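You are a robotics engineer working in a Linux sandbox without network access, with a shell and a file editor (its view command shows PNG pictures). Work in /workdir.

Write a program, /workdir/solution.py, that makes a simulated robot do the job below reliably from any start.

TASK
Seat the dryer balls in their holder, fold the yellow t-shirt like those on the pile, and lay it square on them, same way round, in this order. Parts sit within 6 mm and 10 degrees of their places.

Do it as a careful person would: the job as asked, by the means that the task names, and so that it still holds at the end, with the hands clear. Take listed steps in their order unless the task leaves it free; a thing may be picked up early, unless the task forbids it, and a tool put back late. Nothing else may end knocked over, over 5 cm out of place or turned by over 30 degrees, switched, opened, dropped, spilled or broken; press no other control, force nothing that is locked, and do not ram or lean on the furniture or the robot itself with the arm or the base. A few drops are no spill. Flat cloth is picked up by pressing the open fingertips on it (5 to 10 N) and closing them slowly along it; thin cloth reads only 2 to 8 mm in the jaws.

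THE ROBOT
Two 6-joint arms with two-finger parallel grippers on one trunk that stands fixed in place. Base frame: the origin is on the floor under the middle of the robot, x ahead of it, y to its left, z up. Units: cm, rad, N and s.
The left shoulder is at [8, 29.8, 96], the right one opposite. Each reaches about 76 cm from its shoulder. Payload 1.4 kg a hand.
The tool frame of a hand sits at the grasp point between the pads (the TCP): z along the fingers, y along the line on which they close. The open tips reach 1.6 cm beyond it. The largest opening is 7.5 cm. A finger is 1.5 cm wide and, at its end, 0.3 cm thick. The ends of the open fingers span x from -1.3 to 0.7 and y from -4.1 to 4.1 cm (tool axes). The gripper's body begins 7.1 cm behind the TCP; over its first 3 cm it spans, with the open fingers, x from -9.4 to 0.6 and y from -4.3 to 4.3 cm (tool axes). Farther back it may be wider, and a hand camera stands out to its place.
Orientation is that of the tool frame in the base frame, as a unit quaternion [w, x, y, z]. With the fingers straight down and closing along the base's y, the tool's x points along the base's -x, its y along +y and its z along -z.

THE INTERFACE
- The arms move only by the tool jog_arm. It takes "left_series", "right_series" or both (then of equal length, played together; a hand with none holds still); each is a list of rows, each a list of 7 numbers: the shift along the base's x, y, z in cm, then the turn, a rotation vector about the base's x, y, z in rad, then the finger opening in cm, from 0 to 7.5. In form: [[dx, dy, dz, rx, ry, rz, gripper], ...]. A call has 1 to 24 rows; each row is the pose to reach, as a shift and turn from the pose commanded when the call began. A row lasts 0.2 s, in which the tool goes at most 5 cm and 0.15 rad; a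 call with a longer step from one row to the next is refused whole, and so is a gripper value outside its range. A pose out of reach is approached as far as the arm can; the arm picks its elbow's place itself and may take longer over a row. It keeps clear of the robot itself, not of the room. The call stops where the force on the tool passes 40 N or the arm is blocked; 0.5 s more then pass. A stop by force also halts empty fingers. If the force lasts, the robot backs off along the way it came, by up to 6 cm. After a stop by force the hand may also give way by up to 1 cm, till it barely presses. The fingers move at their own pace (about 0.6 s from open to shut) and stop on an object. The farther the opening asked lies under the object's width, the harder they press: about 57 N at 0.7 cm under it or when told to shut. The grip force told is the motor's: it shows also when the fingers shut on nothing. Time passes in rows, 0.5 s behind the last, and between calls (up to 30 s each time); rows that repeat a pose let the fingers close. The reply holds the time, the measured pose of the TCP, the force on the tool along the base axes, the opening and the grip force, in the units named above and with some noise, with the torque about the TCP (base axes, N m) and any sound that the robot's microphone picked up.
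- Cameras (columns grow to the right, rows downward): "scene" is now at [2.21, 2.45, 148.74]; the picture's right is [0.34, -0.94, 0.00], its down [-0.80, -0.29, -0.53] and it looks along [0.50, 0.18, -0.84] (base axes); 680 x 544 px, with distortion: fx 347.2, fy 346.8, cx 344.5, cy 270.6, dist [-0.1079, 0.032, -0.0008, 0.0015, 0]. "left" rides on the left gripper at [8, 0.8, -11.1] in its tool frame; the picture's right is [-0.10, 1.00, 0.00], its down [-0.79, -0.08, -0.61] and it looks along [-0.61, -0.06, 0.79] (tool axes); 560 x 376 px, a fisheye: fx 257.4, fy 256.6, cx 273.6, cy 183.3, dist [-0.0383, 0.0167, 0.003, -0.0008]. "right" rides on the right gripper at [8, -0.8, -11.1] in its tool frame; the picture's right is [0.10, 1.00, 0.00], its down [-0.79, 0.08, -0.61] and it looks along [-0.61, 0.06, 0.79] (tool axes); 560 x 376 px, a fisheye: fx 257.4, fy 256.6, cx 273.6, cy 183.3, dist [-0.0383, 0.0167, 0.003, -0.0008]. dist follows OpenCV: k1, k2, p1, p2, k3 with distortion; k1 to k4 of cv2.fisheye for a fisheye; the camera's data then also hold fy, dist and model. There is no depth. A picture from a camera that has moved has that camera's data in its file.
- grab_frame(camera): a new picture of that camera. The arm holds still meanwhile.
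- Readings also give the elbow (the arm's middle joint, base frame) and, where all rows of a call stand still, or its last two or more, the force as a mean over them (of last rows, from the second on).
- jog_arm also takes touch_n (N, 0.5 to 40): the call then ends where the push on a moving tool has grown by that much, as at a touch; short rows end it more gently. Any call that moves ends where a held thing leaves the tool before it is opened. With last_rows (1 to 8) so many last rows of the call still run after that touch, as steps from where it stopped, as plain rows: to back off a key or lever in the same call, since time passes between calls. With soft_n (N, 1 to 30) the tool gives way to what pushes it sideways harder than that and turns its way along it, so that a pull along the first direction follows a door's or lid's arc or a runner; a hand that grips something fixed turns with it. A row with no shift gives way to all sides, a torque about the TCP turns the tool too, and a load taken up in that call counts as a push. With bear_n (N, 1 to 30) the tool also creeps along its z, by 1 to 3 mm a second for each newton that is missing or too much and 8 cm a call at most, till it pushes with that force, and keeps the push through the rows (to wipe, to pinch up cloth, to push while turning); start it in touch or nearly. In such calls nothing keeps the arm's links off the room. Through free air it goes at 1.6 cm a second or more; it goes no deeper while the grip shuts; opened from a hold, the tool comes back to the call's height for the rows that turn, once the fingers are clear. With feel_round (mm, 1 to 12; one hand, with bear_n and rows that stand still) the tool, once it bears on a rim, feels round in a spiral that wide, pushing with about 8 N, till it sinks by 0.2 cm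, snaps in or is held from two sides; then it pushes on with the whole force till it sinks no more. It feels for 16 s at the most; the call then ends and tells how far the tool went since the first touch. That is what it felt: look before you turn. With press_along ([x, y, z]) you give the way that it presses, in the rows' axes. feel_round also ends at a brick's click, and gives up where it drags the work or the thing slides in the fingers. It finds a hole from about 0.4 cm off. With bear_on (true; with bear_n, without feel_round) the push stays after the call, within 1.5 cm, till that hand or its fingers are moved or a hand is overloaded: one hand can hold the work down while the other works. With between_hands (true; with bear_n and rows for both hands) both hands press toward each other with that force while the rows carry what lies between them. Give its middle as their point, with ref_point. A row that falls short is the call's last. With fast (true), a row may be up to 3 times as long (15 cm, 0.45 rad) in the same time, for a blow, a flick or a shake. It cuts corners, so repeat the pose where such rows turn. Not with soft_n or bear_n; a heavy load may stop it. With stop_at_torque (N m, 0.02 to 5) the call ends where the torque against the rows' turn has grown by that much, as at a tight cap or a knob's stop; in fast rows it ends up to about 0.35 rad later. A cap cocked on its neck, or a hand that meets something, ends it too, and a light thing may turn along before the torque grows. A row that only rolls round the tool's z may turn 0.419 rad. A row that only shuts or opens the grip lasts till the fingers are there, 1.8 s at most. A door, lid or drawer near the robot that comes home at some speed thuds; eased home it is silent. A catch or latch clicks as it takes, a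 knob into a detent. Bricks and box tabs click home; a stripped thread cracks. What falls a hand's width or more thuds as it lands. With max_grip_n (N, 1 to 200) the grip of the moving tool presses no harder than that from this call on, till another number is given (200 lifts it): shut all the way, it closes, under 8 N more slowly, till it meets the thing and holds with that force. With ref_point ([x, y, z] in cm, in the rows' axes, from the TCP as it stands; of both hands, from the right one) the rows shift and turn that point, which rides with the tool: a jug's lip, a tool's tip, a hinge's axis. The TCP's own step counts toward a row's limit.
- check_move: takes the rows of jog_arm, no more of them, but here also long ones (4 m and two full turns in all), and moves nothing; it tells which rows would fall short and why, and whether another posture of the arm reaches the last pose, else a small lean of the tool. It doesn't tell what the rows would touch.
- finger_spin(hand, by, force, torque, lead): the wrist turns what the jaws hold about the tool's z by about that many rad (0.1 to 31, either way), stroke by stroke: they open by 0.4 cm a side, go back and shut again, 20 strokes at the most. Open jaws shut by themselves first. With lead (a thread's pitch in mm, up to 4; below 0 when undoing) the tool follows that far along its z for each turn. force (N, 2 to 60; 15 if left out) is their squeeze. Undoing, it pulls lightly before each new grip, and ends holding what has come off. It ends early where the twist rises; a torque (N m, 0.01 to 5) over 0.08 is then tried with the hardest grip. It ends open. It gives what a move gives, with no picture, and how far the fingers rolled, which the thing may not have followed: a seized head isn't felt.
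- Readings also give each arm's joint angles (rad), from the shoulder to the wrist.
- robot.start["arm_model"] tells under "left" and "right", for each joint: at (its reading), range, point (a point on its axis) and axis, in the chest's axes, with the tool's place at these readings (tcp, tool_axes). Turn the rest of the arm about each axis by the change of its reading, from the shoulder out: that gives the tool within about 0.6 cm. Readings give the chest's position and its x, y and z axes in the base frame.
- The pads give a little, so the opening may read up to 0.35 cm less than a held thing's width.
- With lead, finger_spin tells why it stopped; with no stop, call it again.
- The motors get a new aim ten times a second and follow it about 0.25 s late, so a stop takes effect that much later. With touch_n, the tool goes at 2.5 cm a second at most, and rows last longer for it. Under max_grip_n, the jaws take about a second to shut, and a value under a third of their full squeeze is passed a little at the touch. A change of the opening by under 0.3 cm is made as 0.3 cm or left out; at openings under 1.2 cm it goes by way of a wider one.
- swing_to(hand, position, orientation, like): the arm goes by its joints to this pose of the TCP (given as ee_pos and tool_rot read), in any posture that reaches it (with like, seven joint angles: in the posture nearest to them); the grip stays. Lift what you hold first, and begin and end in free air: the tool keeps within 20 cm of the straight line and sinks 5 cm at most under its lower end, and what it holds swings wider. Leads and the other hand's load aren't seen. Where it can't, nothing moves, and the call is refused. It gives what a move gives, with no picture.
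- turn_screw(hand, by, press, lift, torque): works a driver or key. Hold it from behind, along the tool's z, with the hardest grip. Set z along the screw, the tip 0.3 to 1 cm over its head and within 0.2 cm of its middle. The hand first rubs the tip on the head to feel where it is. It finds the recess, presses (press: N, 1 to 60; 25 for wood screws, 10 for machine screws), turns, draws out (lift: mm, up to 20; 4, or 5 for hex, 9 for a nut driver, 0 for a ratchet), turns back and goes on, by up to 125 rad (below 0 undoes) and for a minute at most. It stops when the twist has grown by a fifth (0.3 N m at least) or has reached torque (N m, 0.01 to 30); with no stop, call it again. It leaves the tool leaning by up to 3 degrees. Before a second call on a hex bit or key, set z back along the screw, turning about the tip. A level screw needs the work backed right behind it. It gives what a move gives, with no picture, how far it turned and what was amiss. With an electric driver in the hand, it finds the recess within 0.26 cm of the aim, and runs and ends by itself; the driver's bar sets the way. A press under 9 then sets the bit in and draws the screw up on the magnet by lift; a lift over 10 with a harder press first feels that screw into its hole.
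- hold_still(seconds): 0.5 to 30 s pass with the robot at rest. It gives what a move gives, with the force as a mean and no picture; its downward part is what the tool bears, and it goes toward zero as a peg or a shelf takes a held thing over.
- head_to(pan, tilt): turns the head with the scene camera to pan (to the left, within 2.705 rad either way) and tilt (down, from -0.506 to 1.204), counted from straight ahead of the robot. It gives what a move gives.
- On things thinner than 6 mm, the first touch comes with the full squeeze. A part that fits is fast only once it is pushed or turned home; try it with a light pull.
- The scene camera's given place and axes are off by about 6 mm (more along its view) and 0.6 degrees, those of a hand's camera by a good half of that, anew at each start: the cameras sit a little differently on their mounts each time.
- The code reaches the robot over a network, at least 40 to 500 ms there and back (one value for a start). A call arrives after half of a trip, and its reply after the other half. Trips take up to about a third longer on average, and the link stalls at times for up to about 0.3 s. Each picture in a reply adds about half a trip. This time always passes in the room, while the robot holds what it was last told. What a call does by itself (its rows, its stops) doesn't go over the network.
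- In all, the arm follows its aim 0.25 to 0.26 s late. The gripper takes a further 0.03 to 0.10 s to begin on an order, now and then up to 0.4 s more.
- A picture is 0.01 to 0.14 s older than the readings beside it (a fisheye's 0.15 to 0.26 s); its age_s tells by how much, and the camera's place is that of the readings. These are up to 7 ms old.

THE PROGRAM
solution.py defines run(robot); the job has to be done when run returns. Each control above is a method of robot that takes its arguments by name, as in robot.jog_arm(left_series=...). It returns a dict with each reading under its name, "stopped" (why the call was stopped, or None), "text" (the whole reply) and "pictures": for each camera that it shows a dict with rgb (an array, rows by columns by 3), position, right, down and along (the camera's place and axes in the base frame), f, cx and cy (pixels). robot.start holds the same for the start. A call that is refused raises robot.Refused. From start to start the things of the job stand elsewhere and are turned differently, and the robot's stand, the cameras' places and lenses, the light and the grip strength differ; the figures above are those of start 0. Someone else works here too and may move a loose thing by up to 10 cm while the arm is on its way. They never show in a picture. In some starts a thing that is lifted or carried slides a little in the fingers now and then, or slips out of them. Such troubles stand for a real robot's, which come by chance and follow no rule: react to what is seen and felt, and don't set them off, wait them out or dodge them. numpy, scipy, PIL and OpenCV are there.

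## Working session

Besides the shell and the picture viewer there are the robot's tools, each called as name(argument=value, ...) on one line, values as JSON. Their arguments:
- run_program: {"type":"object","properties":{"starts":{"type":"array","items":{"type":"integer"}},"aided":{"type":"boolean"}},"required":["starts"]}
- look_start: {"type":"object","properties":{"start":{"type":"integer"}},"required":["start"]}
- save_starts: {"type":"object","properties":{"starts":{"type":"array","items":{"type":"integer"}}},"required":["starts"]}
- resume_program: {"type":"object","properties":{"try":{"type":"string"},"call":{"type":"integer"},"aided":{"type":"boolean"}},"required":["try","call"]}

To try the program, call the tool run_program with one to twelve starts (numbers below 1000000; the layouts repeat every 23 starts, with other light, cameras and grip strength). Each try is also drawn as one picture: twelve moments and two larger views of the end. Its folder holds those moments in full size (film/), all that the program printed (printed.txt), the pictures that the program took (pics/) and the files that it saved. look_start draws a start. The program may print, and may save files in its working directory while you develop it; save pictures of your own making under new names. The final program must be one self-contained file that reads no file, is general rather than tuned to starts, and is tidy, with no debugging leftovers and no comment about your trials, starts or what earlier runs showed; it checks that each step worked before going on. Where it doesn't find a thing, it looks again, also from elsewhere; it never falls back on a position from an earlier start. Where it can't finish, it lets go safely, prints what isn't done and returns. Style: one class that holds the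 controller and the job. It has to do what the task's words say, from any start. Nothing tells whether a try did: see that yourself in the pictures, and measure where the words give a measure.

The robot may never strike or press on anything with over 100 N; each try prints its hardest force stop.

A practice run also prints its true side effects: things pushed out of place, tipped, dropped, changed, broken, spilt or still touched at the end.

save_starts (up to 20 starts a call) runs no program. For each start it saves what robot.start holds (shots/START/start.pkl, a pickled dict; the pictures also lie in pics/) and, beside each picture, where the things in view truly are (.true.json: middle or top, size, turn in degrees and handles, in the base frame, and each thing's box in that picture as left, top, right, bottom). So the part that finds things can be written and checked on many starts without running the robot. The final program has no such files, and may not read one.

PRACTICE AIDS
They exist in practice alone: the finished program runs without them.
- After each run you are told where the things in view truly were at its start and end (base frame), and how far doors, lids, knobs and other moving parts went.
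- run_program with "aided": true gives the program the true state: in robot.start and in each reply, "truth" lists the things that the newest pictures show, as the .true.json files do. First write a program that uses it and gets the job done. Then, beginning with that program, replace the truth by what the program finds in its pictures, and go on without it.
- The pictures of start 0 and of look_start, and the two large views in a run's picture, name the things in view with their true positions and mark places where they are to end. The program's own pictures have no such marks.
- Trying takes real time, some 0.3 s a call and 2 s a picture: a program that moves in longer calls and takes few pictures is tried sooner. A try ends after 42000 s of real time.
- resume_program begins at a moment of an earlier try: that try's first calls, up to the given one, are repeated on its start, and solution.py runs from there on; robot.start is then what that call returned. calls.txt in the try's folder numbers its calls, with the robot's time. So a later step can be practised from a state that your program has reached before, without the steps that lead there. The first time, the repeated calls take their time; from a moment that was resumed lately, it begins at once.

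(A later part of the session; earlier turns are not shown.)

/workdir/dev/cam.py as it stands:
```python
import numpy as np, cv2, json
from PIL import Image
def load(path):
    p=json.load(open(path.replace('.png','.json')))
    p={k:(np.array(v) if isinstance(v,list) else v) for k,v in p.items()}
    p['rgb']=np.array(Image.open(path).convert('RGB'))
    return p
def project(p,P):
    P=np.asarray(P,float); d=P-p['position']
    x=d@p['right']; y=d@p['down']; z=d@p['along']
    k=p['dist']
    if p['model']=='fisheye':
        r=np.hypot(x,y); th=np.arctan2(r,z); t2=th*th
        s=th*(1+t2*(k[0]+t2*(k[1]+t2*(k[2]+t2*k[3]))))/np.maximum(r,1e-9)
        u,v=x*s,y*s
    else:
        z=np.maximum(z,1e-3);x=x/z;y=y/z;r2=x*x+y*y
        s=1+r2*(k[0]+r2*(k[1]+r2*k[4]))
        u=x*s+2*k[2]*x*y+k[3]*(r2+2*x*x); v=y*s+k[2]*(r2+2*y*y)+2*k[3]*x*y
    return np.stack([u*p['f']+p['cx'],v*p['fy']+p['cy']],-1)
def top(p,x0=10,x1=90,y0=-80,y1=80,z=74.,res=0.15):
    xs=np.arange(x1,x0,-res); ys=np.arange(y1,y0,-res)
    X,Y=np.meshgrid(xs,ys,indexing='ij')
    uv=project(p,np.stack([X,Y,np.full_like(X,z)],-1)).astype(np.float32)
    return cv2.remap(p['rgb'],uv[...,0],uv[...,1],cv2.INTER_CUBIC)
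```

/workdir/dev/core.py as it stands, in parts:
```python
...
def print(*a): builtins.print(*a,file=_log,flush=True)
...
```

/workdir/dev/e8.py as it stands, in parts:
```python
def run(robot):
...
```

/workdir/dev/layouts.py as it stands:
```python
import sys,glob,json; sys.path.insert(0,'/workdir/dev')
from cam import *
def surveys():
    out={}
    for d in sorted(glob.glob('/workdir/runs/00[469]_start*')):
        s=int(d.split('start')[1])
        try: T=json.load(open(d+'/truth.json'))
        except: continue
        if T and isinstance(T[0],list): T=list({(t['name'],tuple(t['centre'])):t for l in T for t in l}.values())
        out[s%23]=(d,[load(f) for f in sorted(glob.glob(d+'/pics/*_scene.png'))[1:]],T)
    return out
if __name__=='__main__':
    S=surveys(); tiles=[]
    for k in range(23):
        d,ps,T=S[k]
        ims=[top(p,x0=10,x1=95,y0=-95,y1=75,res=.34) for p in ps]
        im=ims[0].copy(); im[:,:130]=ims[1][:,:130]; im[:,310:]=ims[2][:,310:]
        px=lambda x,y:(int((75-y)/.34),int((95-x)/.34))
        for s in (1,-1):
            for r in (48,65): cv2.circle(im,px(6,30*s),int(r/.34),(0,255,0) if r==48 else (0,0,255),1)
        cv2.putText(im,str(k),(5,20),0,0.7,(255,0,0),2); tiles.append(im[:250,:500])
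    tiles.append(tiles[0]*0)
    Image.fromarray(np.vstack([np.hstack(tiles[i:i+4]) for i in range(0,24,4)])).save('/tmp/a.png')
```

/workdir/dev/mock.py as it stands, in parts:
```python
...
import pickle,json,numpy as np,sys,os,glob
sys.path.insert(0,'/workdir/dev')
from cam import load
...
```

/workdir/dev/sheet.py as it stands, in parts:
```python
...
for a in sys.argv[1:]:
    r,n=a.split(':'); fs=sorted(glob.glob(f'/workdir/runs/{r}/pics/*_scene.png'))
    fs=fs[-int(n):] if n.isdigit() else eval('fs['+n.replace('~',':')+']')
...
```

```bash
cd /workdir; cat > dev/tops.py <<'E'
"""tops.py yc run[:from] ... : rectified scene pictures (those with the arms away), a row each"""
import sys,glob,os
sys.path.insert(0,'/workdir/dev')
from cam import *
yc=float(sys.argv[1]); rows=[]; N=0; S=int(os.environ.get('S',220)); X0=float(os.environ.get('X0',22)); D=float(os.environ.get('D',52))
for a in sys.argv[2:]:
    r,n=(a+':0').split(':')[:2]; fs=sorted(glob.glob(f'/workdir/runs/{r}/pics/*_scene.png'))
    fs=[f for f in fs if int(os.path.basename(f)[:3])>=int(n)]
    if not os.environ.get('ALL'): fs=[f for f in fs if (lambda m:m.mean()<0.04)(top(load(f),x0=X0+8,x1=X0+D-4,y0=yc-22,y1=yc+22,res=1).max(2)<60)]
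    row=[]
    for f in fs:
        im=top(load(f),x0=X0,x1=X0+D,y0=yc-D/2,y1=yc+D/2,res=D/S,z=74.5)[:S,:S].copy()
        cv2.putText(im,r.replace('start','')+' '+os.path.basename(f)[:3],(5,12),0,0.4,(255,0,0),1); row.append(im)
    rows.append(row); N=max(N,len(row))
Image.fromarray(np.vstack([np.hstack(r+[np.zeros((S,S,3),np.uint8)]*(N-len(r))) for r in rows])).save('/tmp/a.png')
E
python3 dev/tops.py -6 013_start{11,34,57,80,103,126}:30; for s in 11 34 57 80 103 126; do echo == $s; tail -3 runs/013_start$s/printed.txt; grep -c . runs/013_start$s/log.txt; grep "stopped\|failed" runs/013_start$s/log.txt | cut -c1-200; done
```

```text
== 11
  File "solution.py", line 149, in choose
    raise Stop('no way to hold the hands')
<run_path>.Stop: no way to hold the hands
59
   failed [(5, 10), (5, 36)] 17.1
   failed [(5, 10), (5, 43)] 18.5
   failed [(-25, 10), (5, 43)] 19.9
   failed [(-40, 28), (5, 43)] 21.3
   failed [(-25, 43), (5, 20)] 13.8
   failed [(-98, 20), (82, 20)] 16.7
   failed [(-98, 20), (82, 28)] 18.4
   failed [(-98, 20), (82, 36)] 20.2
   failed [(-98, 20), (82, 43)] 21.6
   failed [(-98, 28), (82, 43)] 23.4
   failed [(-98, 36), (82, 43)] 25.1
   failed [(-98, 43), (82, 43)] 26.5
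== 34
45
stopped: stopped in row 6 (left hand): the force on the tool passed its limit at 62 N (the readings are from after the stop); the commanded pose is now the measured one
stopped: stopped in row 16 (right hand): the force on the tool passed its limit at 40 N (the readings are from after the stop); the commanded pose is now the measured one
   failed [(20, 0), (20, 43)] 12.3
   failed [(65, 0), (20, 43)] 13.3
== 57
  File "solution.py", line 149, in choose
    raise Stop('no way to hold the hands')
<run_path>.Stop: no way to hold the hands
60
   failed [(4, 20), (4, 36)] 18.2
   failed [(4, 20), (4, 43)] 19.8
   failed [(-11, 20), (19, 43)] 20.8
   failed [(-41, 36), (4, 43)] 21.6
   failed [(-41, 36), (19, 43)] 22.5
   failed [(-11, 43), (4, 20)] 15.1
   failed [(-90, 20), (90, 36)] 17.2
   failed [(-90, 20), (90, 43)] 18.6
   failed [(-90, 28), (90, 43)] 20.4
   failed [(-90, 36), (90, 43)] 22.1
   failed [(-90, 43), (90, 43)] 23.5
== 80
56
== 103
58
   failed [(-6, 43), (-6, 0)] 16.7
   failed [(-21, 43), (-6, 0)] 17.5
   failed [(-21, 43), (-36, 0)] 18.6
== 126
78
stopped: stopped in row 18 (right hand): the arm was blocked (forearm on something outside); the commanded pose is now the measured one
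   failed [(106, 0)] 99
   failed [(106, 10)] 99
   failed [(106, 20)] 99
   failed [(91, 0)] 99
   failed [(121, 0)] 99
   failed [(106, 28)] 99
   failed [(91, 10)] 99
   failed [(121, 10)] 99
   failed [(106, 36)] 99
   failed [(91, 20)] 99
   failed [(121, 20)] 99
   failed [(106, 43)] 99
   failed [(91, 28)] 99
   failed [(121, 28)] 99
   failed [(91, 36)] 99
```

View /tmp/a.png

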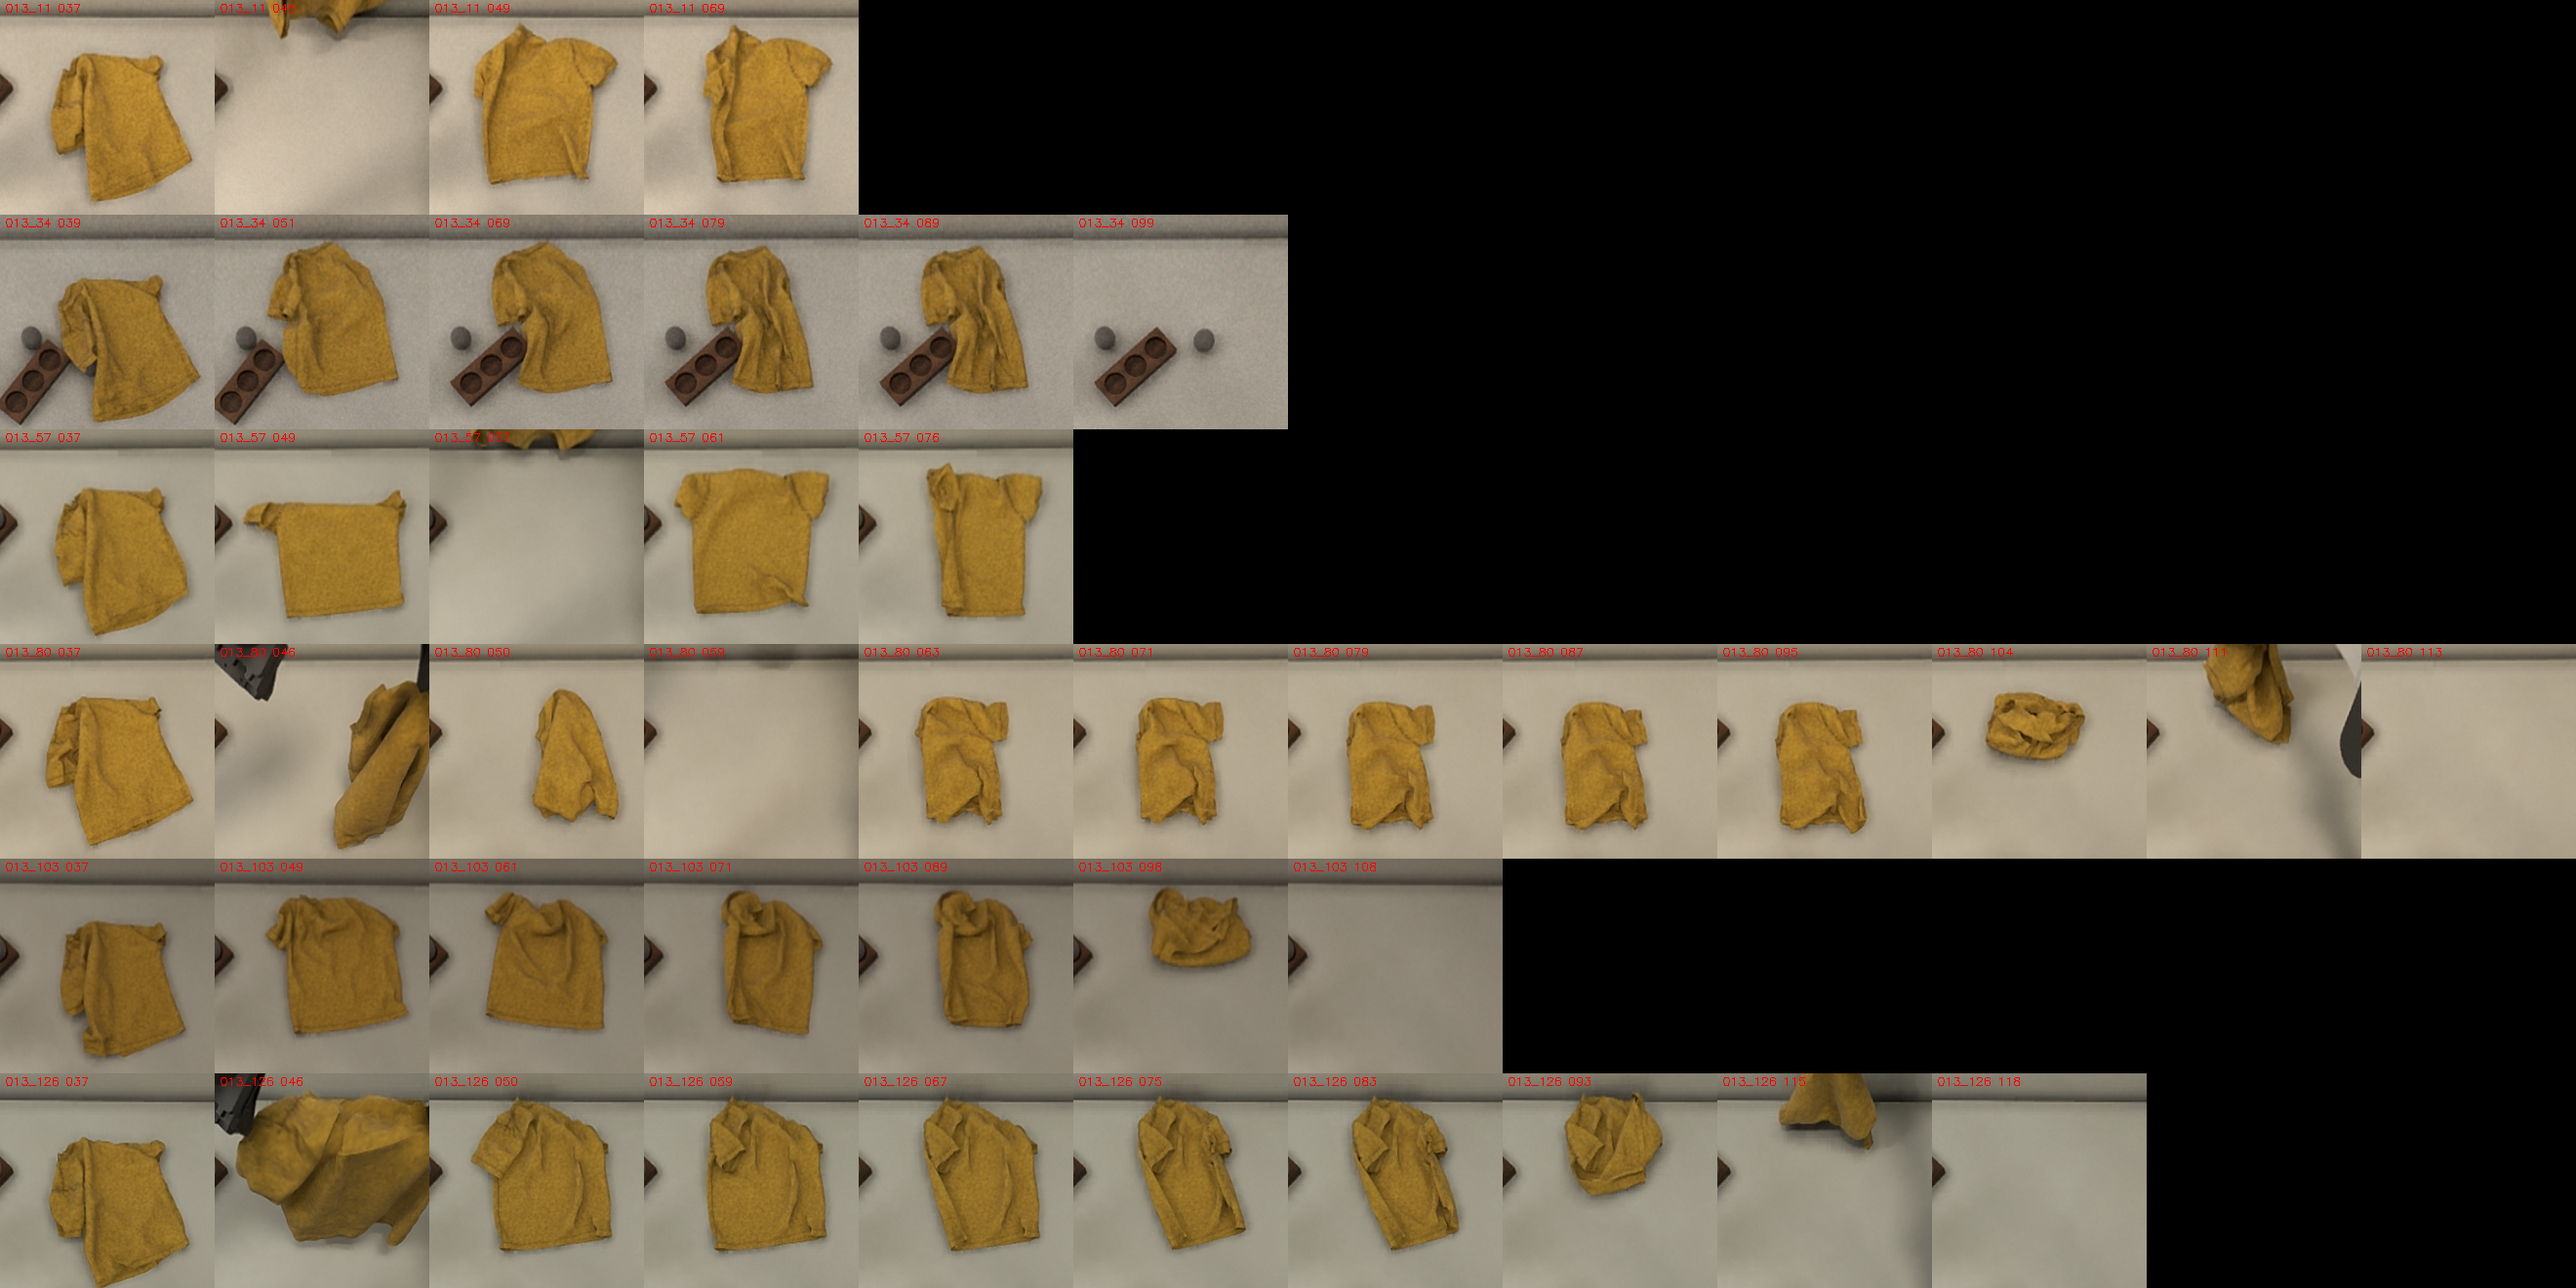

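```bash
cd /workdir; head -8 runs/013_start34/log.txt | cut -c1-200; sed -n 1,16p runs/013_start34/calls.txt | tr '\n' ';'; echo; grep -v "failed" runs/013_start57/log.txt | cut -c1-260 | awk '!/check:/ || (c++%4==0)'; python3 - <<'E'
import sys; sys.path.insert(0,'dev')
from cam import *
fs=['runs/013_start11/pics/049_scene.png','runs/013_start57/pics/049_scene.png','runs/013_start57/pics/061_scene.png','runs/013_start57/pics/076_scene.png']
a=np.hstack([top(load(f),x0=24,x1=74,y0=-31,y1=19,res=0.1,z=74.4)[:500,:500] for f in fs])
import glob
fs=[glob.glob('runs/013_start57/pics/05[6-8]_scene.png')[0],glob.glob('runs/013_start126/pics/115_scene.png')[0],glob.glob('runs/013_start126/pics/11[6-7]_scene.png')[0],sorted(glob.glob('runs/013_start126/pics/*_scene.png'))[-1]]
b=np.hstack([cv2.resize(load(f)['rgb'],(500,400)) for f in fs])
Image.fromarray(np.vstack([a,b])).save('/tmp/a.png')
E
```

```text
LOOK  2.4 12 area 304 {'centre': [41.0, -22.5, 76.4], 'top_z': 81.0, 'own_corners': [[39.3, -20.3, 74.2], [35.1, -15.7, 74.3], [37.2, -14.9, 74.4], [46.5, -27.1, 74.1]], 'lies_open': 0.26, 'neck': [41
stopped: stopped in row 6 (left hand): the force on the tool passed its limit at 62 N (the readings are from after the stop); the commanded pose is now the measured one
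stopped: stopped in row 16 (right hand): the force on the tool passed its limit at 40 N (the readings are from after the stop); the commanded pose is now the measured one
LOOK  41.9 127 area 303 {'centre': [41.0, -22.5, 76.4], 'top_z': 81.0, 'own_corners': [[39.3, -20.3, 74.2], [35.1, -15.7, 74.3], [37.2, -14.9, 74.4], [46.5, -27.1, 74.1]], 'lies_open': 0.26, 'neck': [
LOOK balls 55.8 182 area 303 {'centre': [41.0, -22.5, 76.4], 'top_z': 81.0, 'own_corners': [[39.3, -20.3, 74.2], [35.1, -15.7, 74.3], [37.2, -14.9, 74.4], [46.5, -27.1, 74.1]], 'lies_open': 0.26, 'nec
  style [(-60, 20), (30, 0)] gap 17.3
  closed left 62.9 [ 42.2 -13.5  75.1] want [ 41.7 -12.5] [0.1, 0.3, 5.2] 0.22
  closed right 62.9 [ 50.6 -28.2  74.3] want [ 50.7 -28.4] [-1.2, 0.3, 4.9] 0.36
1 2.4 s jog_arm;2 3.7 s head_to;3 3.9 s grab_frame;4 7.1 s jog_arm;5 11.1 s jog_arm;6 13.8 s jog_arm;7 16.2 s jog_arm;8 18.0 s jog_arm;9 23.5 s jog_arm;10 26.6 s jog_arm;11 29.4 s jog_arm;12 31.7 s jog_arm;13 35.7 s jog_arm;14 38.8 s jog_arm;15 41.9 s jog_arm;16 42.0 s grab_frame;
LOOK  2.2 11 area 311 {'centre': [41.0, -22.5, 76.4], 'top_z': 81.0, 'own_corners': [[39.3, -20.3, 74.2], [35.1, -15.7, 74.3], [37.2, -14.9, 74.4], [46.5, -27.1, 74.1]], 'lies_open': 0.26, 'neck': [41.8, -10.5, 74.2]}
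LOOK  37.0 118 area 311 {'centre': [41.0, -22.5, 76.4], 'top_z': 81.0, 'own_corners': [[39.3, -20.3, 74.2], [35.1, -15.7, 74.3], [37.2, -14.9, 74.4], [46.5, -27.1, 74.1]], 'lies_open': 0.26, 'neck': [41.8, -10.5, 74.2]}
LOOK balls 49.8 163 area 311 {'centre': [41.0, -22.5, 76.4], 'top_z': 81.0, 'own_corners': [[39.3, -20.3, 74.2], [35.1, -15.7, 74.3], [37.2, -14.9, 74.4], [46.5, -27.1, 74.1]], 'lies_open': 0.26, 'neck': [41.8, -10.5, 74.2]}
  style [(-60, 20), (30, 0)] gap 17.3
  closed left 56.8 [ 41.9 -13.2  75.2] want [ 41.7 -12.5] [-0.8, 0.7, 5.3] 0.25
  closed right 56.8 [ 50.5 -28.2  74.3] want [ 50.7 -28.4] [-0.4, 0.1, 5.3] 0.47
LOOK s1 67.7 633 area 824 {'centre': [44.1, -7.4, 75.0], 'top_z': 78.2, 'own_corners': [[33.1, -24.6, 76.3], [24.1, -4.7, 74.2], [36.4, 3.2, 76.1], [53.5, -18.7, 74.1]], 'lies_open': 0.67, 'neck': [55.8, 2.1, 75.2]}
  style [(-45, 0), (45, 10)] gap 21.1
  offset left [-0.7 -0.2] n 104 cost 0.18
  closed left 74.3 [37.3  3.8 74.3] want [36.9  3.6] [0.4, -1.6, 4.8] 0.31
  closed right 74.3 [ 53.9 -17.5  74.5] want [ 53.8 -17.8] [-2.8, -0.5, 4.3] 0.68
LOOK sleeves 85.2 966 area 815 {'centre': [45.8, -8.6, 74.8], 'top_z': 77.6, 'own_corners': [[31.5, -25.3, 74.5], [28.0, 3.0, 74.4], [51.5, 11.8, 76.3], [53.1, -25.3, 75.7]], 'lies_open': 0.66, 'neck': [45.3, -5.8, 74.2]}
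  frame [ 29.9 -11.5] 6 W 28.3 L 27.7 fill 1.01
  hem [array([29.8,  1.4]), array([ 33. , -24.6])]
  style [(-75, 0), (75, 10)] gap 18.0
  offset left [-0.9 -0.2] n 92 cost 0.15
  closed left 92.6 [29.6  1.3 74.3] want [28.9  1.2] [0.8, -0.5, 4.7] 0.25
  closed right 92.6 [ 33.2 -24.5  74.1] want [ 33.  -24.6] [-1.1, 0.1, 10.5] 0.22
  held [(array([ 61.6,   6.4, 112.5]), 0.22, [-4.3, 1.6, -2.9]), (array([ 62.6, -18.4, 112.6]), 0.19, [3.4, 0.9, 1.6])]
LOOK hem 105.1 1263 area 1001 {'centre': [48.7, -5.5, 74.8], 'top_z': 77.4, 'own_corners': [[30.6, -19.2, 74.7], [29.0, 7.8, 75.0], [55.9, 9.7, 74.1], [59.7, -23.3, 75.1]], 'lies_open': 0.79, 'neck': [59.8, -4.6, 74.2]}
  frame [30.4 -6.4] 4 W 27.6 L 33.8 fill 0.98
  side left [27.8 16.1] 13.333505387993661
   check: right hand would fall short: row 2, 3, 4 (row 2: the arm would meet the robot's body; short by 7.4 cm and 0.0 
   check: right hand would fall short: row 1, 2, 3, 4, 5, 6, 7 (row 1: the arm would meet the robot's body; short by 2.5
  style [(-41, 36), (49, 43)] gap 23.3
  offset left [-1.  0.] n 74 cost 0.54
  offset right [0. 0.] n 37 cost 0.8
  closed left 112.5 [58.  11.1 75.1] want [57.  11.6] [-1.1, -0.5, 3.4] 0.22
  closed right 112.5 [32.7  8.8 75.5] want [31.5  7. ] [-1.5, -0.9, 6.8] 0.25
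LOOK side 119.4 1504 area 764 {'centre': [48.3, -7.5, 74.9], 'top_z': 78.8, 'own_corners': [[28.6, -19.7, 74.2], [30.3, 0.5, 75.6], [58.1, 1.0, 75.7], [59.2, -23.1, 75.0]], 'lies_open': 0.61, 'neck': [59.6, -4.5, 74.1]}
  side right [28.4 18.8] 12.690433004992894
  style [(-26, 43), (4, 20)] gap 15.8
  offset left [ 0.3 -2. ] n 71 cost 0.43
  offset right [-0.5  0.7] n 60 cost 0.31
  closed left 126.6 [ 34.6 -22.2  75.6] want [ 33.6 -20.9] [-0.3, 0.9, 5.1] 0.22
  closed right 126.6 [ 60.4 -22.1  74.6] want [ 59.5 -22.5] [0.4, 0.5, 4.4] 0.37
rot off left
rot off right
LOOK side 131.7 1694 area 294 {'centre': [47.5, -5.8, 75.2], 'top_z': 78.8, 'own_corners': [[29.2, -14.6, 75.1], [29.8, -3.1, 74.6], [56.2, 2.1, 75.7], [57.5, -4.6, 76.8]], 'lies_open': 0.37, 'neck': [58.9, -4.5, 74.1]}
  frame [42.4 -5.5] 0 W 16.2 L 21.2 fill 0.88
   check: left hand would fall short: row 1, 2, 3, 4, 5, 6, 7, 8, 9 (row 1: the arm would meet the other arm; short by 4Traceback (most recent call last):
  File "<stdin>", line 6, in <module>
IndexError: list index out of range
```

View /tmp/a.png

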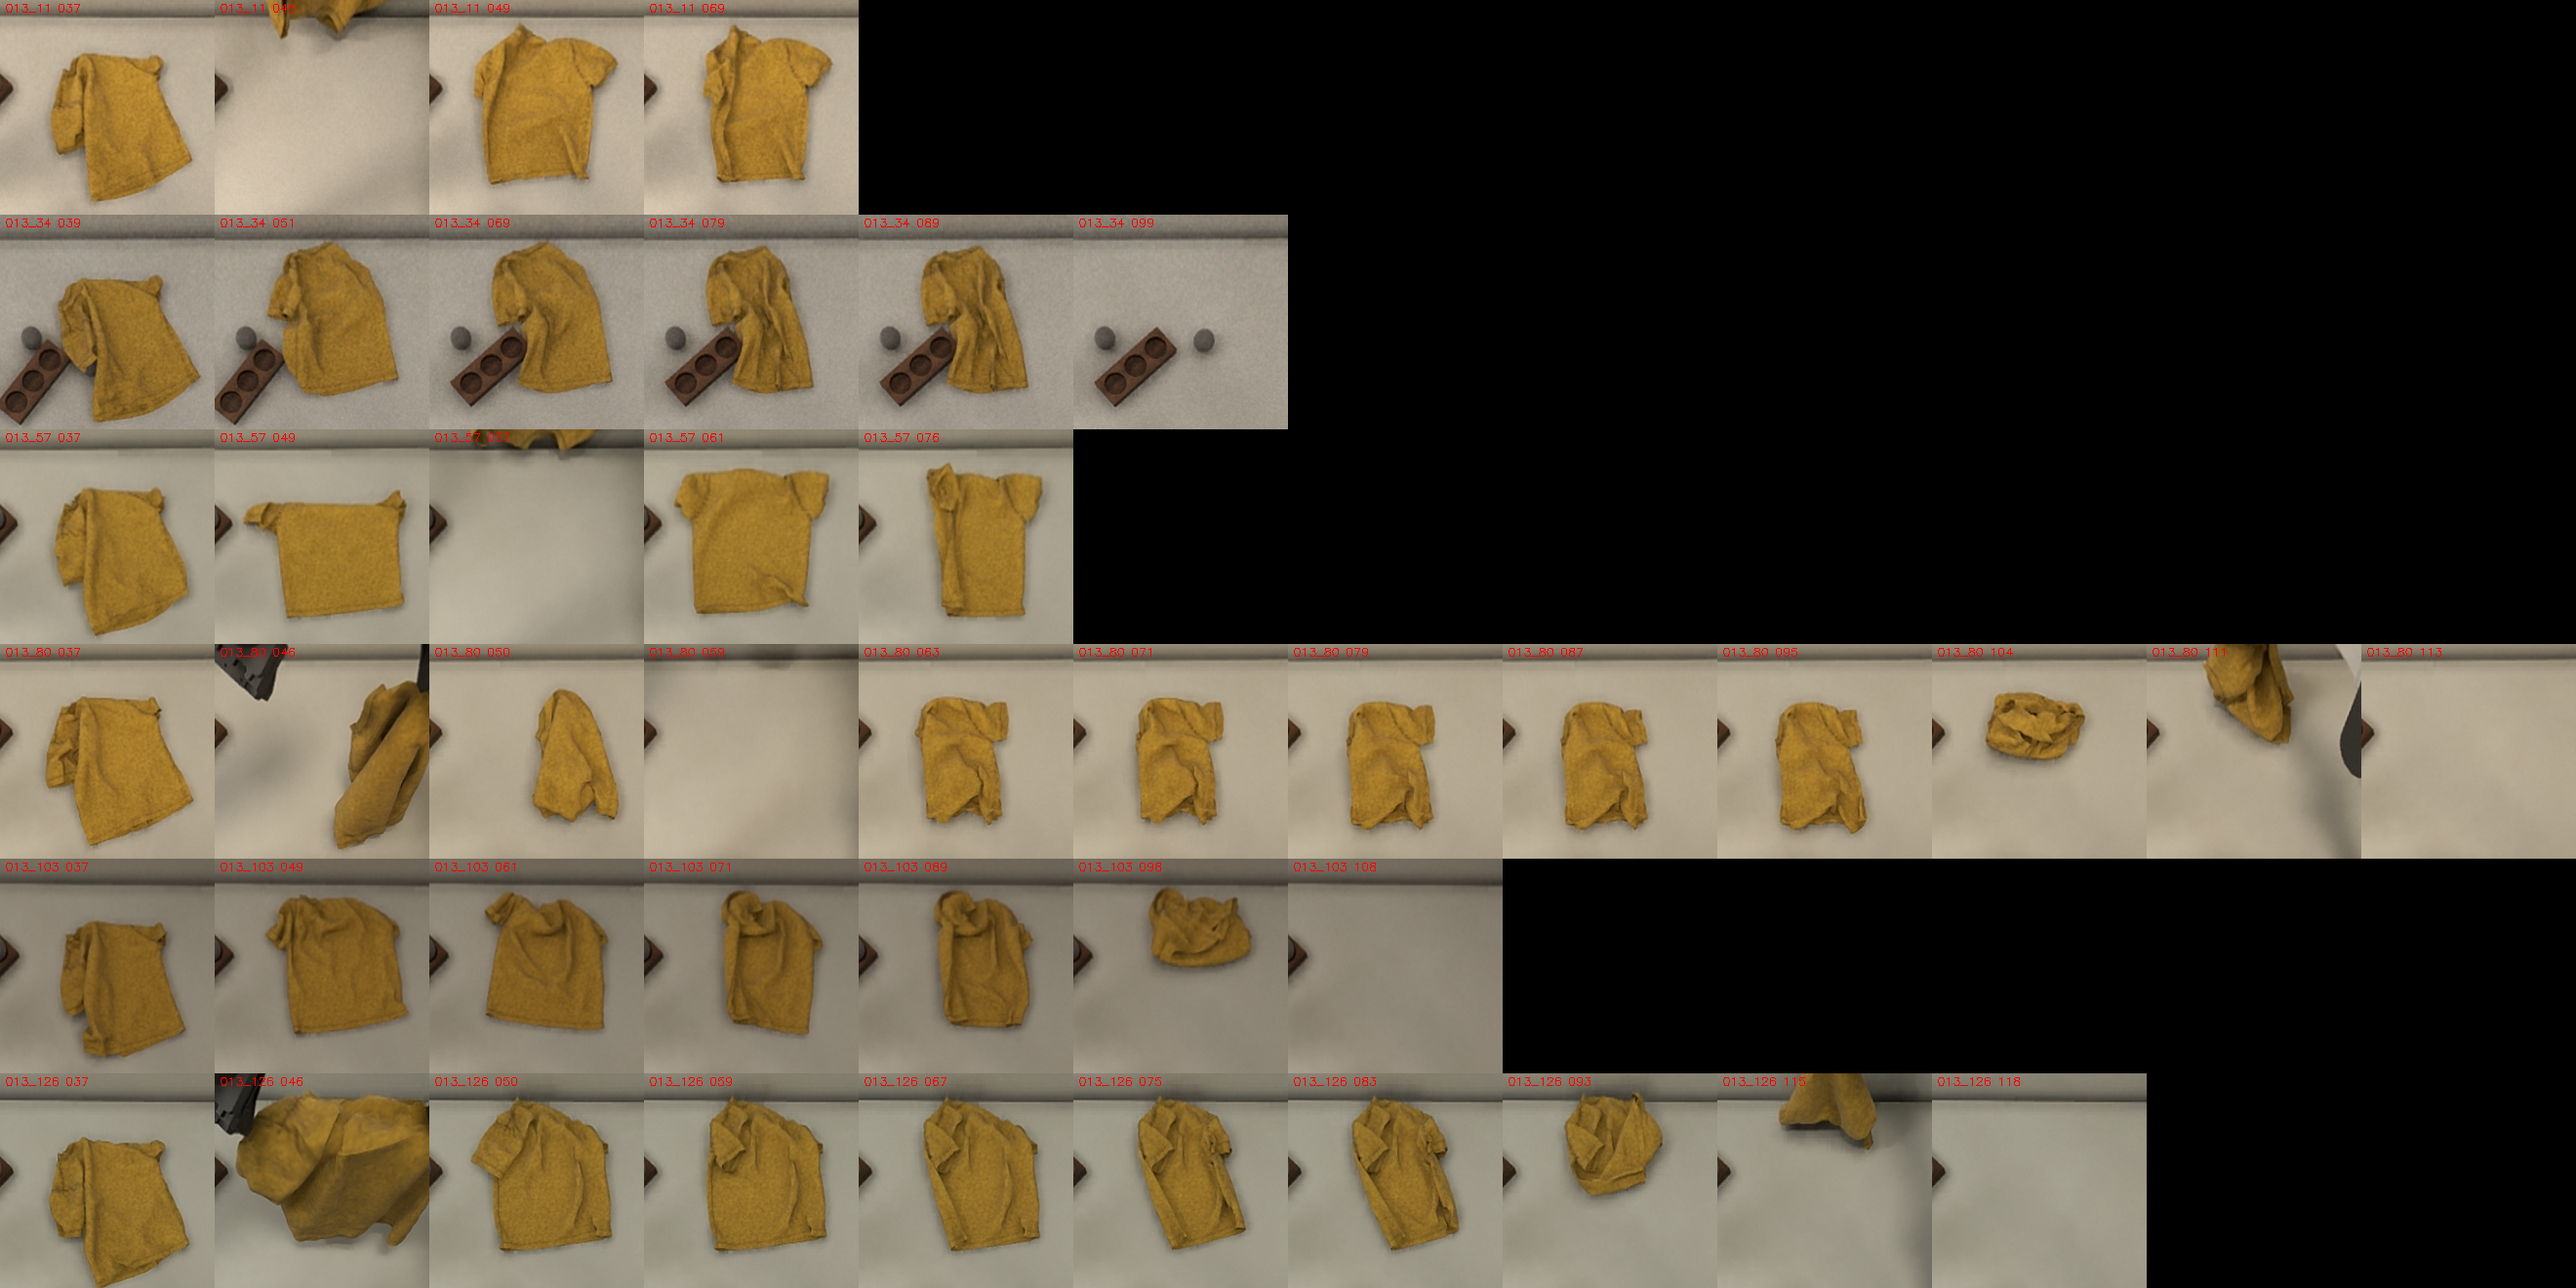

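```bash
cd /workdir; ls runs/013_start57/pics runs/013_start126/pics | grep scene.png | tr '\n' ' '; python3 - <<'E'
import sys,glob; sys.path.insert(0,'dev')
from cam import *
fs=['runs/013_start11/pics/049_scene.png','runs/013_start57/pics/049_scene.png','runs/013_start57/pics/061_scene.png','runs/013_start57/pics/076_scene.png']
a=np.hstack([top(load(f),x0=24,x1=74,y0=-31,y1=19,res=0.11,z=74.4)[:450,:450] for f in fs])
g=sorted(glob.glob('runs/013_start126/pics/*_scene.png')); h=sorted(glob.glob('runs/013_start57/pics/*_scene.png'))
fs=[h[-4],h[-1],g[-2],g[-1]]
b=np.hstack([cv2.resize(load(f)['rgb'],(450,360)) for f in fs])
Image.fromarray(np.vstack([a,b])).save('/tmp/b.png')
E
```

```text
000_scene.png 003_scene.png 020_scene.png 027_scene.png 037_scene.png 046_scene.png 050_scene.png 059_scene.png 067_scene.png 075_scene.png 083_scene.png 093_scene.png 115_scene.png 118_scene.png 126_scene.png 000_scene.png 003_scene.png 020_scene.png 027_scene.png 037_scene.png 049_scene.png 057_scene.png 061_scene.png 076_scene.png 086_scene.png 
```

View /tmp/b.png

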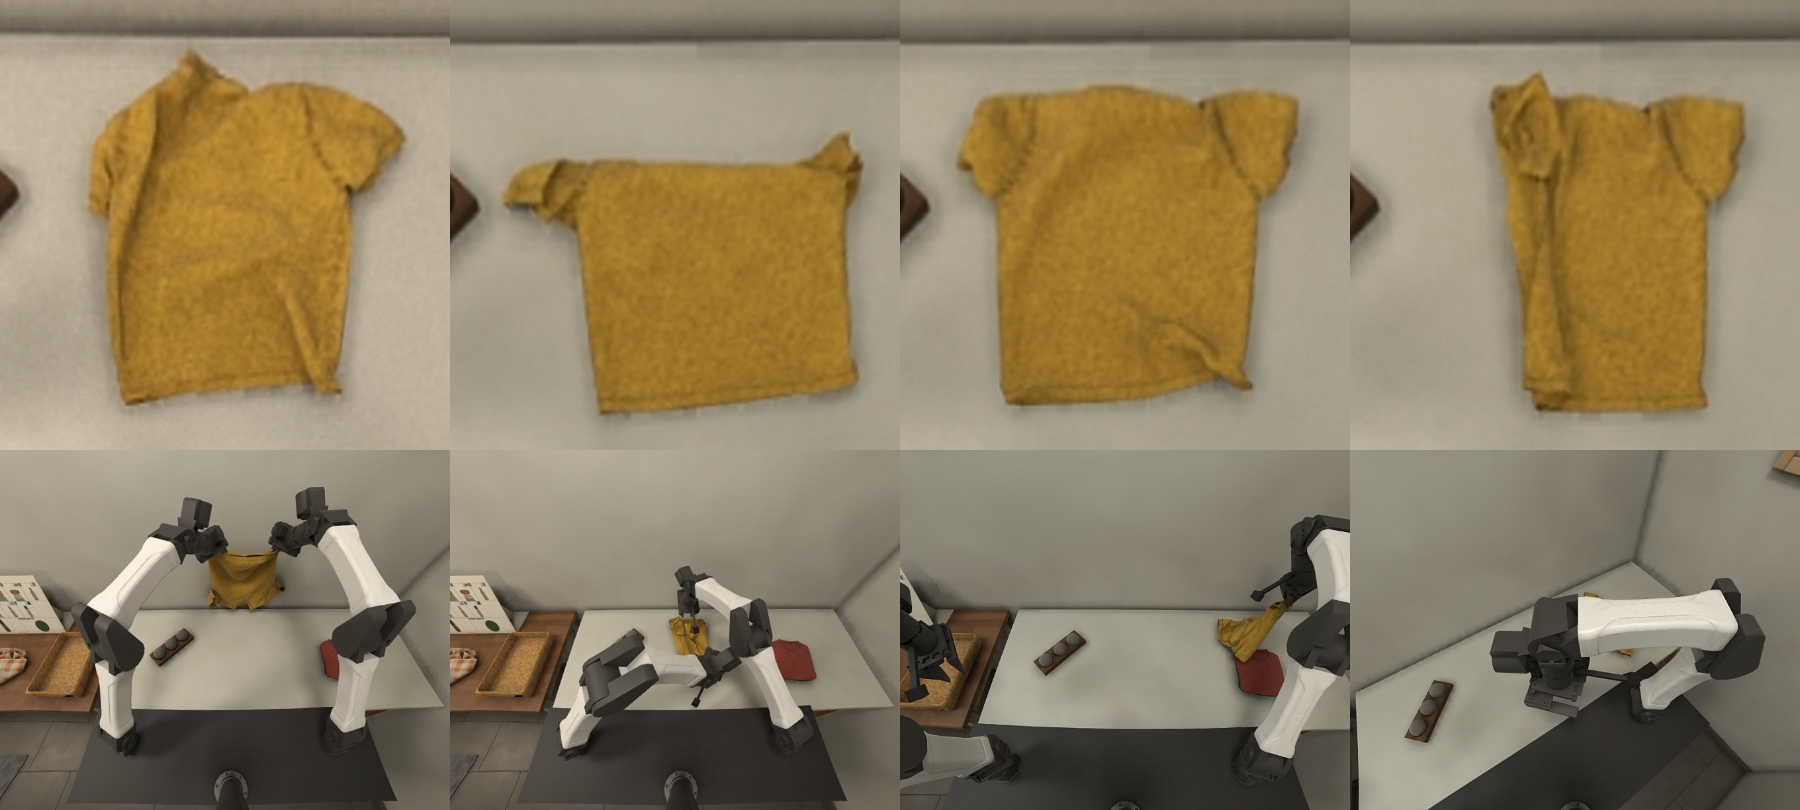

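```bash
cd /workdir; python3 - <<'E'
import sys,glob; sys.path.insert(0,'dev')
from cam import *
def side(p,x,y0,y1,z0,z1,res=0.1):
    Y,Z=np.meshgrid(np.arange(y1,y0,-res),np.arange(z1,z0,-res))
    uv=project(p,np.stack([np.full_like(Y,x),Y,Z],-1)).astype(np.float32)
    return cv2.remap(p['rgb'],uv[...,0],uv[...,1],cv2.INTER_CUBIC)
a=[side(load(f),62,-30,18,68,116,.12)[:400,:400] for f in ['runs/013_start57/pics/057_scene.png','runs/013_start11/pics/045_scene.png']]
a+=[cv2.resize(load('runs/013_start126/pics/115_scene.png')['rgb'][170:310,300:440],(400,400),interpolation=cv2.INTER_CUBIC)]
Image.fromarray(np.hstack(a)).save('/tmp/b.png')
E
grep -h "closed\|LOOK sh" runs/013_start80/log.txt | head -5 | cut -c1-200;  grep -h "check" runs/013_start126/log.txt | sort | uniq -c | sort -rn | head -3
```

```text
  closed left 65.9 [ 42.1 -13.3  75.1] want [ 41.7 -12.5] [0.0, -0.4, 5.2] 0.41
  closed right 65.9 [ 50.6 -28.2  74.3] want [ 50.7 -28.4] [-0.7, 0.3, 5.4] 0.54
  closed left 87.5 [46.3  6.6 74.5] want [46.5  6.8] [0.6, -1.0, 4.8] 0.0
  closed right 87.5 [59.7 -6.4 74.9] want [58.7 -6.8] [-0.7, -0.4, 3.3] 0.18
LOOK shoulders 101.1 962 area 467 {'centre': [43.3, -14.6, 75.8], 'top_z': 79.7, 'own_corners': [[30.7, -22.7, 75.5], [31.6, -10.2, 74.2], [35.7, -15.2, 75.4], [51.0, -14.4, 75.0]], 'lies_open': 0.39,
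      2    check: right hand would fall short: row 7 (row 7: joint 4 at its end (1 is at the shoulder); short by 4.2 cm and 0.17
      2    check: right hand would fall short: row 6 (row 6: joint 4 at its end (1 is at the shoulder); short by 2.4 cm and 0.20
      2    check: right hand would fall short: row 6 (row 6: joint 4 at its end (1 is at the shoulder); short by 1.8 cm and 0.15
```

View /tmp/b.png

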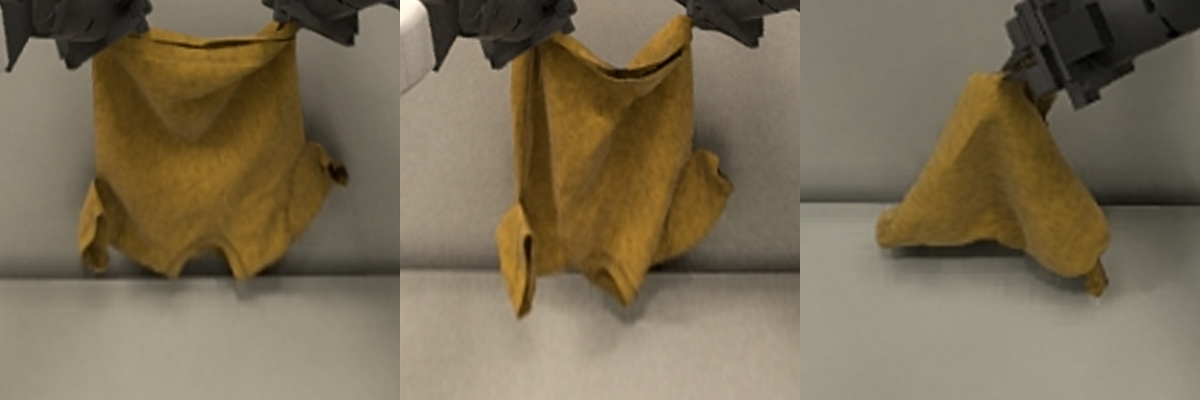

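```bash
cd /workdir; python3 - <<'E'
import sys,glob,os; sys.path.insert(0,'dev')
from cam import *
g={}; exec(open('dev/core.py').read(),g)
tiles=[]
for run in ['013_start57','013_start103','013_start80']:
  row=[]
  for f in sorted(glob.glob(f'runs/{run}/pics/*_left.png')+glob.glob(f'runs/{run}/pics/*_right.png'))[2:10]:
    p=load(f); Z=-0.61*p['down']+0.79*p['along']; X=-0.79*p['down']-0.61*p['along']
    tip=p['position']+Z*12.7-X*8.3
    w=g['Plan'](p,tip[:2]-8,tip[:2]+8,74.4,0.1); im=w.rgb.copy()
    cv2.drawContours(im,w.cs,-1,(255,0,0),1); im[w.dark&(w.yellow==0),2]=160
    row.append(cv2.resize(im[::-1,::-1][:160,:160],(200,200)))
  tiles.append(np.hstack(row))
Image.fromarray(np.vstack(tiles)).save('/tmp/b.png')
E
```

```text
(no output)
```

View /tmp/b.png

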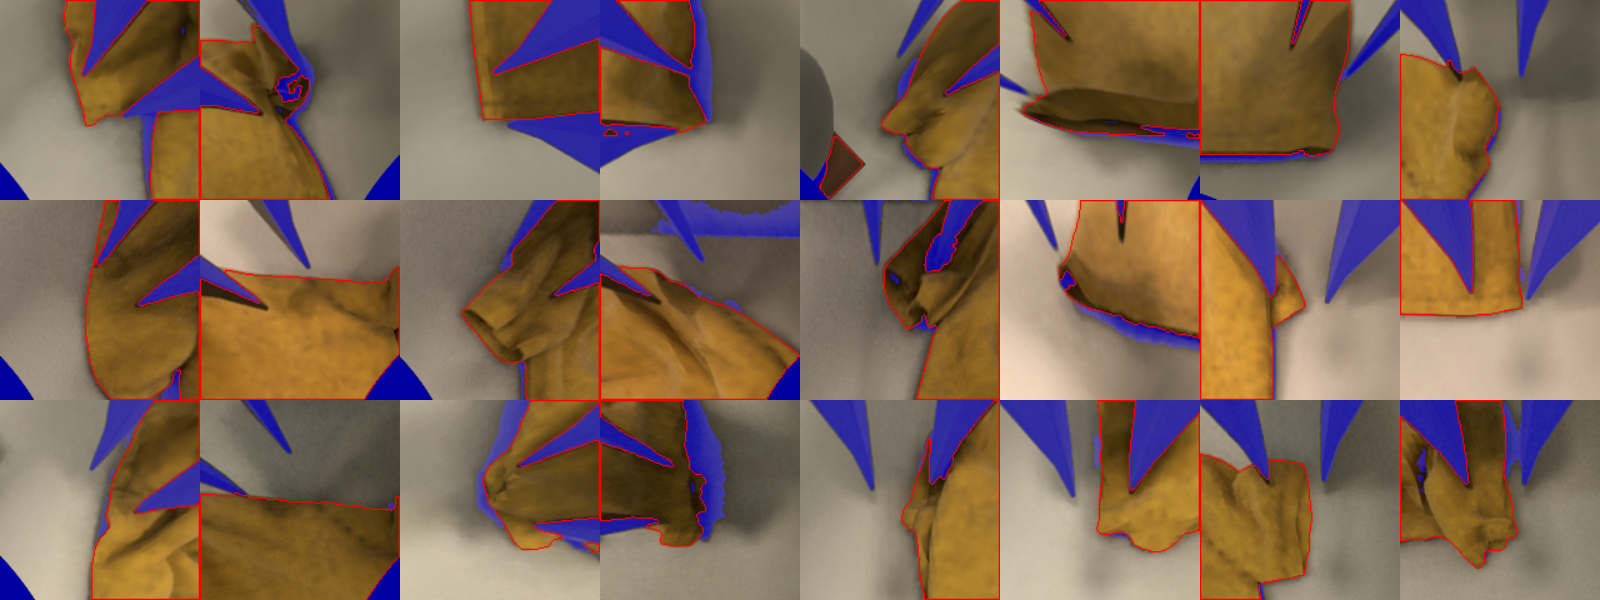

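```bash
cd /workdir; python3 - <<'E'
import sys,glob,os; sys.path.insert(0,'dev')
from cam import *
from layouts import surveys
np.set_printoptions(precision=2,suppress=True,linewidth=170)
def chroma(rgb):
    f=np.log(cv2.GaussianBlur(rgb.astype(np.float32),(0,0),0.8)+6); return np.dstack([f[...,0]-f[...,1],f[...,1]-f[...,2],f[...,1]])
S=surveys(); out={k:[] for k in ['table','yellow','holder','red','ball']}
for k in range(23):
    d,ps,T=S[k]; p=ps[0]; c=chroma(p['rgb'])
    def at(P):
        uv=project(p,np.array(P,float)).round().astype(int).reshape(-1,2); return c[uv[:,1].clip(0,543),uv[:,0].clip(0,679)]
    G=np.array([[x,y,74] for x in range(40,68,2) for y in range(-30,30,2)]); t=np.median(at(G),0); out['table'].append(t)
    for th in T:
        n={'yellow t-shirt':'yellow','ball holder':'holder','folded red t-shirt':'red','dryer ball':'ball'}.get(th['name'])
        if n:
            r={'yellow':3,'holder':1.5,'red':3,'ball':.7}[n]
            out[n].append(np.median(at([np.array(th['centre'])+[a,b,0] for a in(-r,0,r) for b in (-r,0,r)]),0)-t)
for n,v in out.items(): print(n,np.percentile(v,[0,10,50,90,100],axis=0).T.round(2).tolist())
E
```

```text
table [[-0.06, 0.02, 0.06, 0.09, 0.14], [0.04, 0.05, 0.1, 0.14, 0.21], [4.88, 4.97, 5.11, 5.23, 5.29]]
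yellow [[0.22, 0.22, 0.23, 0.24, 0.25], [0.73, 0.75, 0.77, 0.8, 0.84], [-0.61, -0.55, -0.46, -0.36, -0.32]]
holder [[0.24, 0.28, 0.31, 0.33, 0.33], [0.16, 0.2, 0.24, 0.25, 0.28], [-1.36, -1.25, -1.11, -1.01, -0.97]]
red [[0.42, 0.62, 0.67, 0.69, 0.7], [0.03, 0.04, 0.06, 0.06, 0.07], [-1.15, -1.11, -1.05, -1.02, -0.98]]
ball [[0.02, 0.02, 0.03, 0.03, 0.04], [-0.01, -0.0, 0.0, 0.01, 0.03], [-0.78, -0.71, -0.61, -0.53, -0.39]]
```

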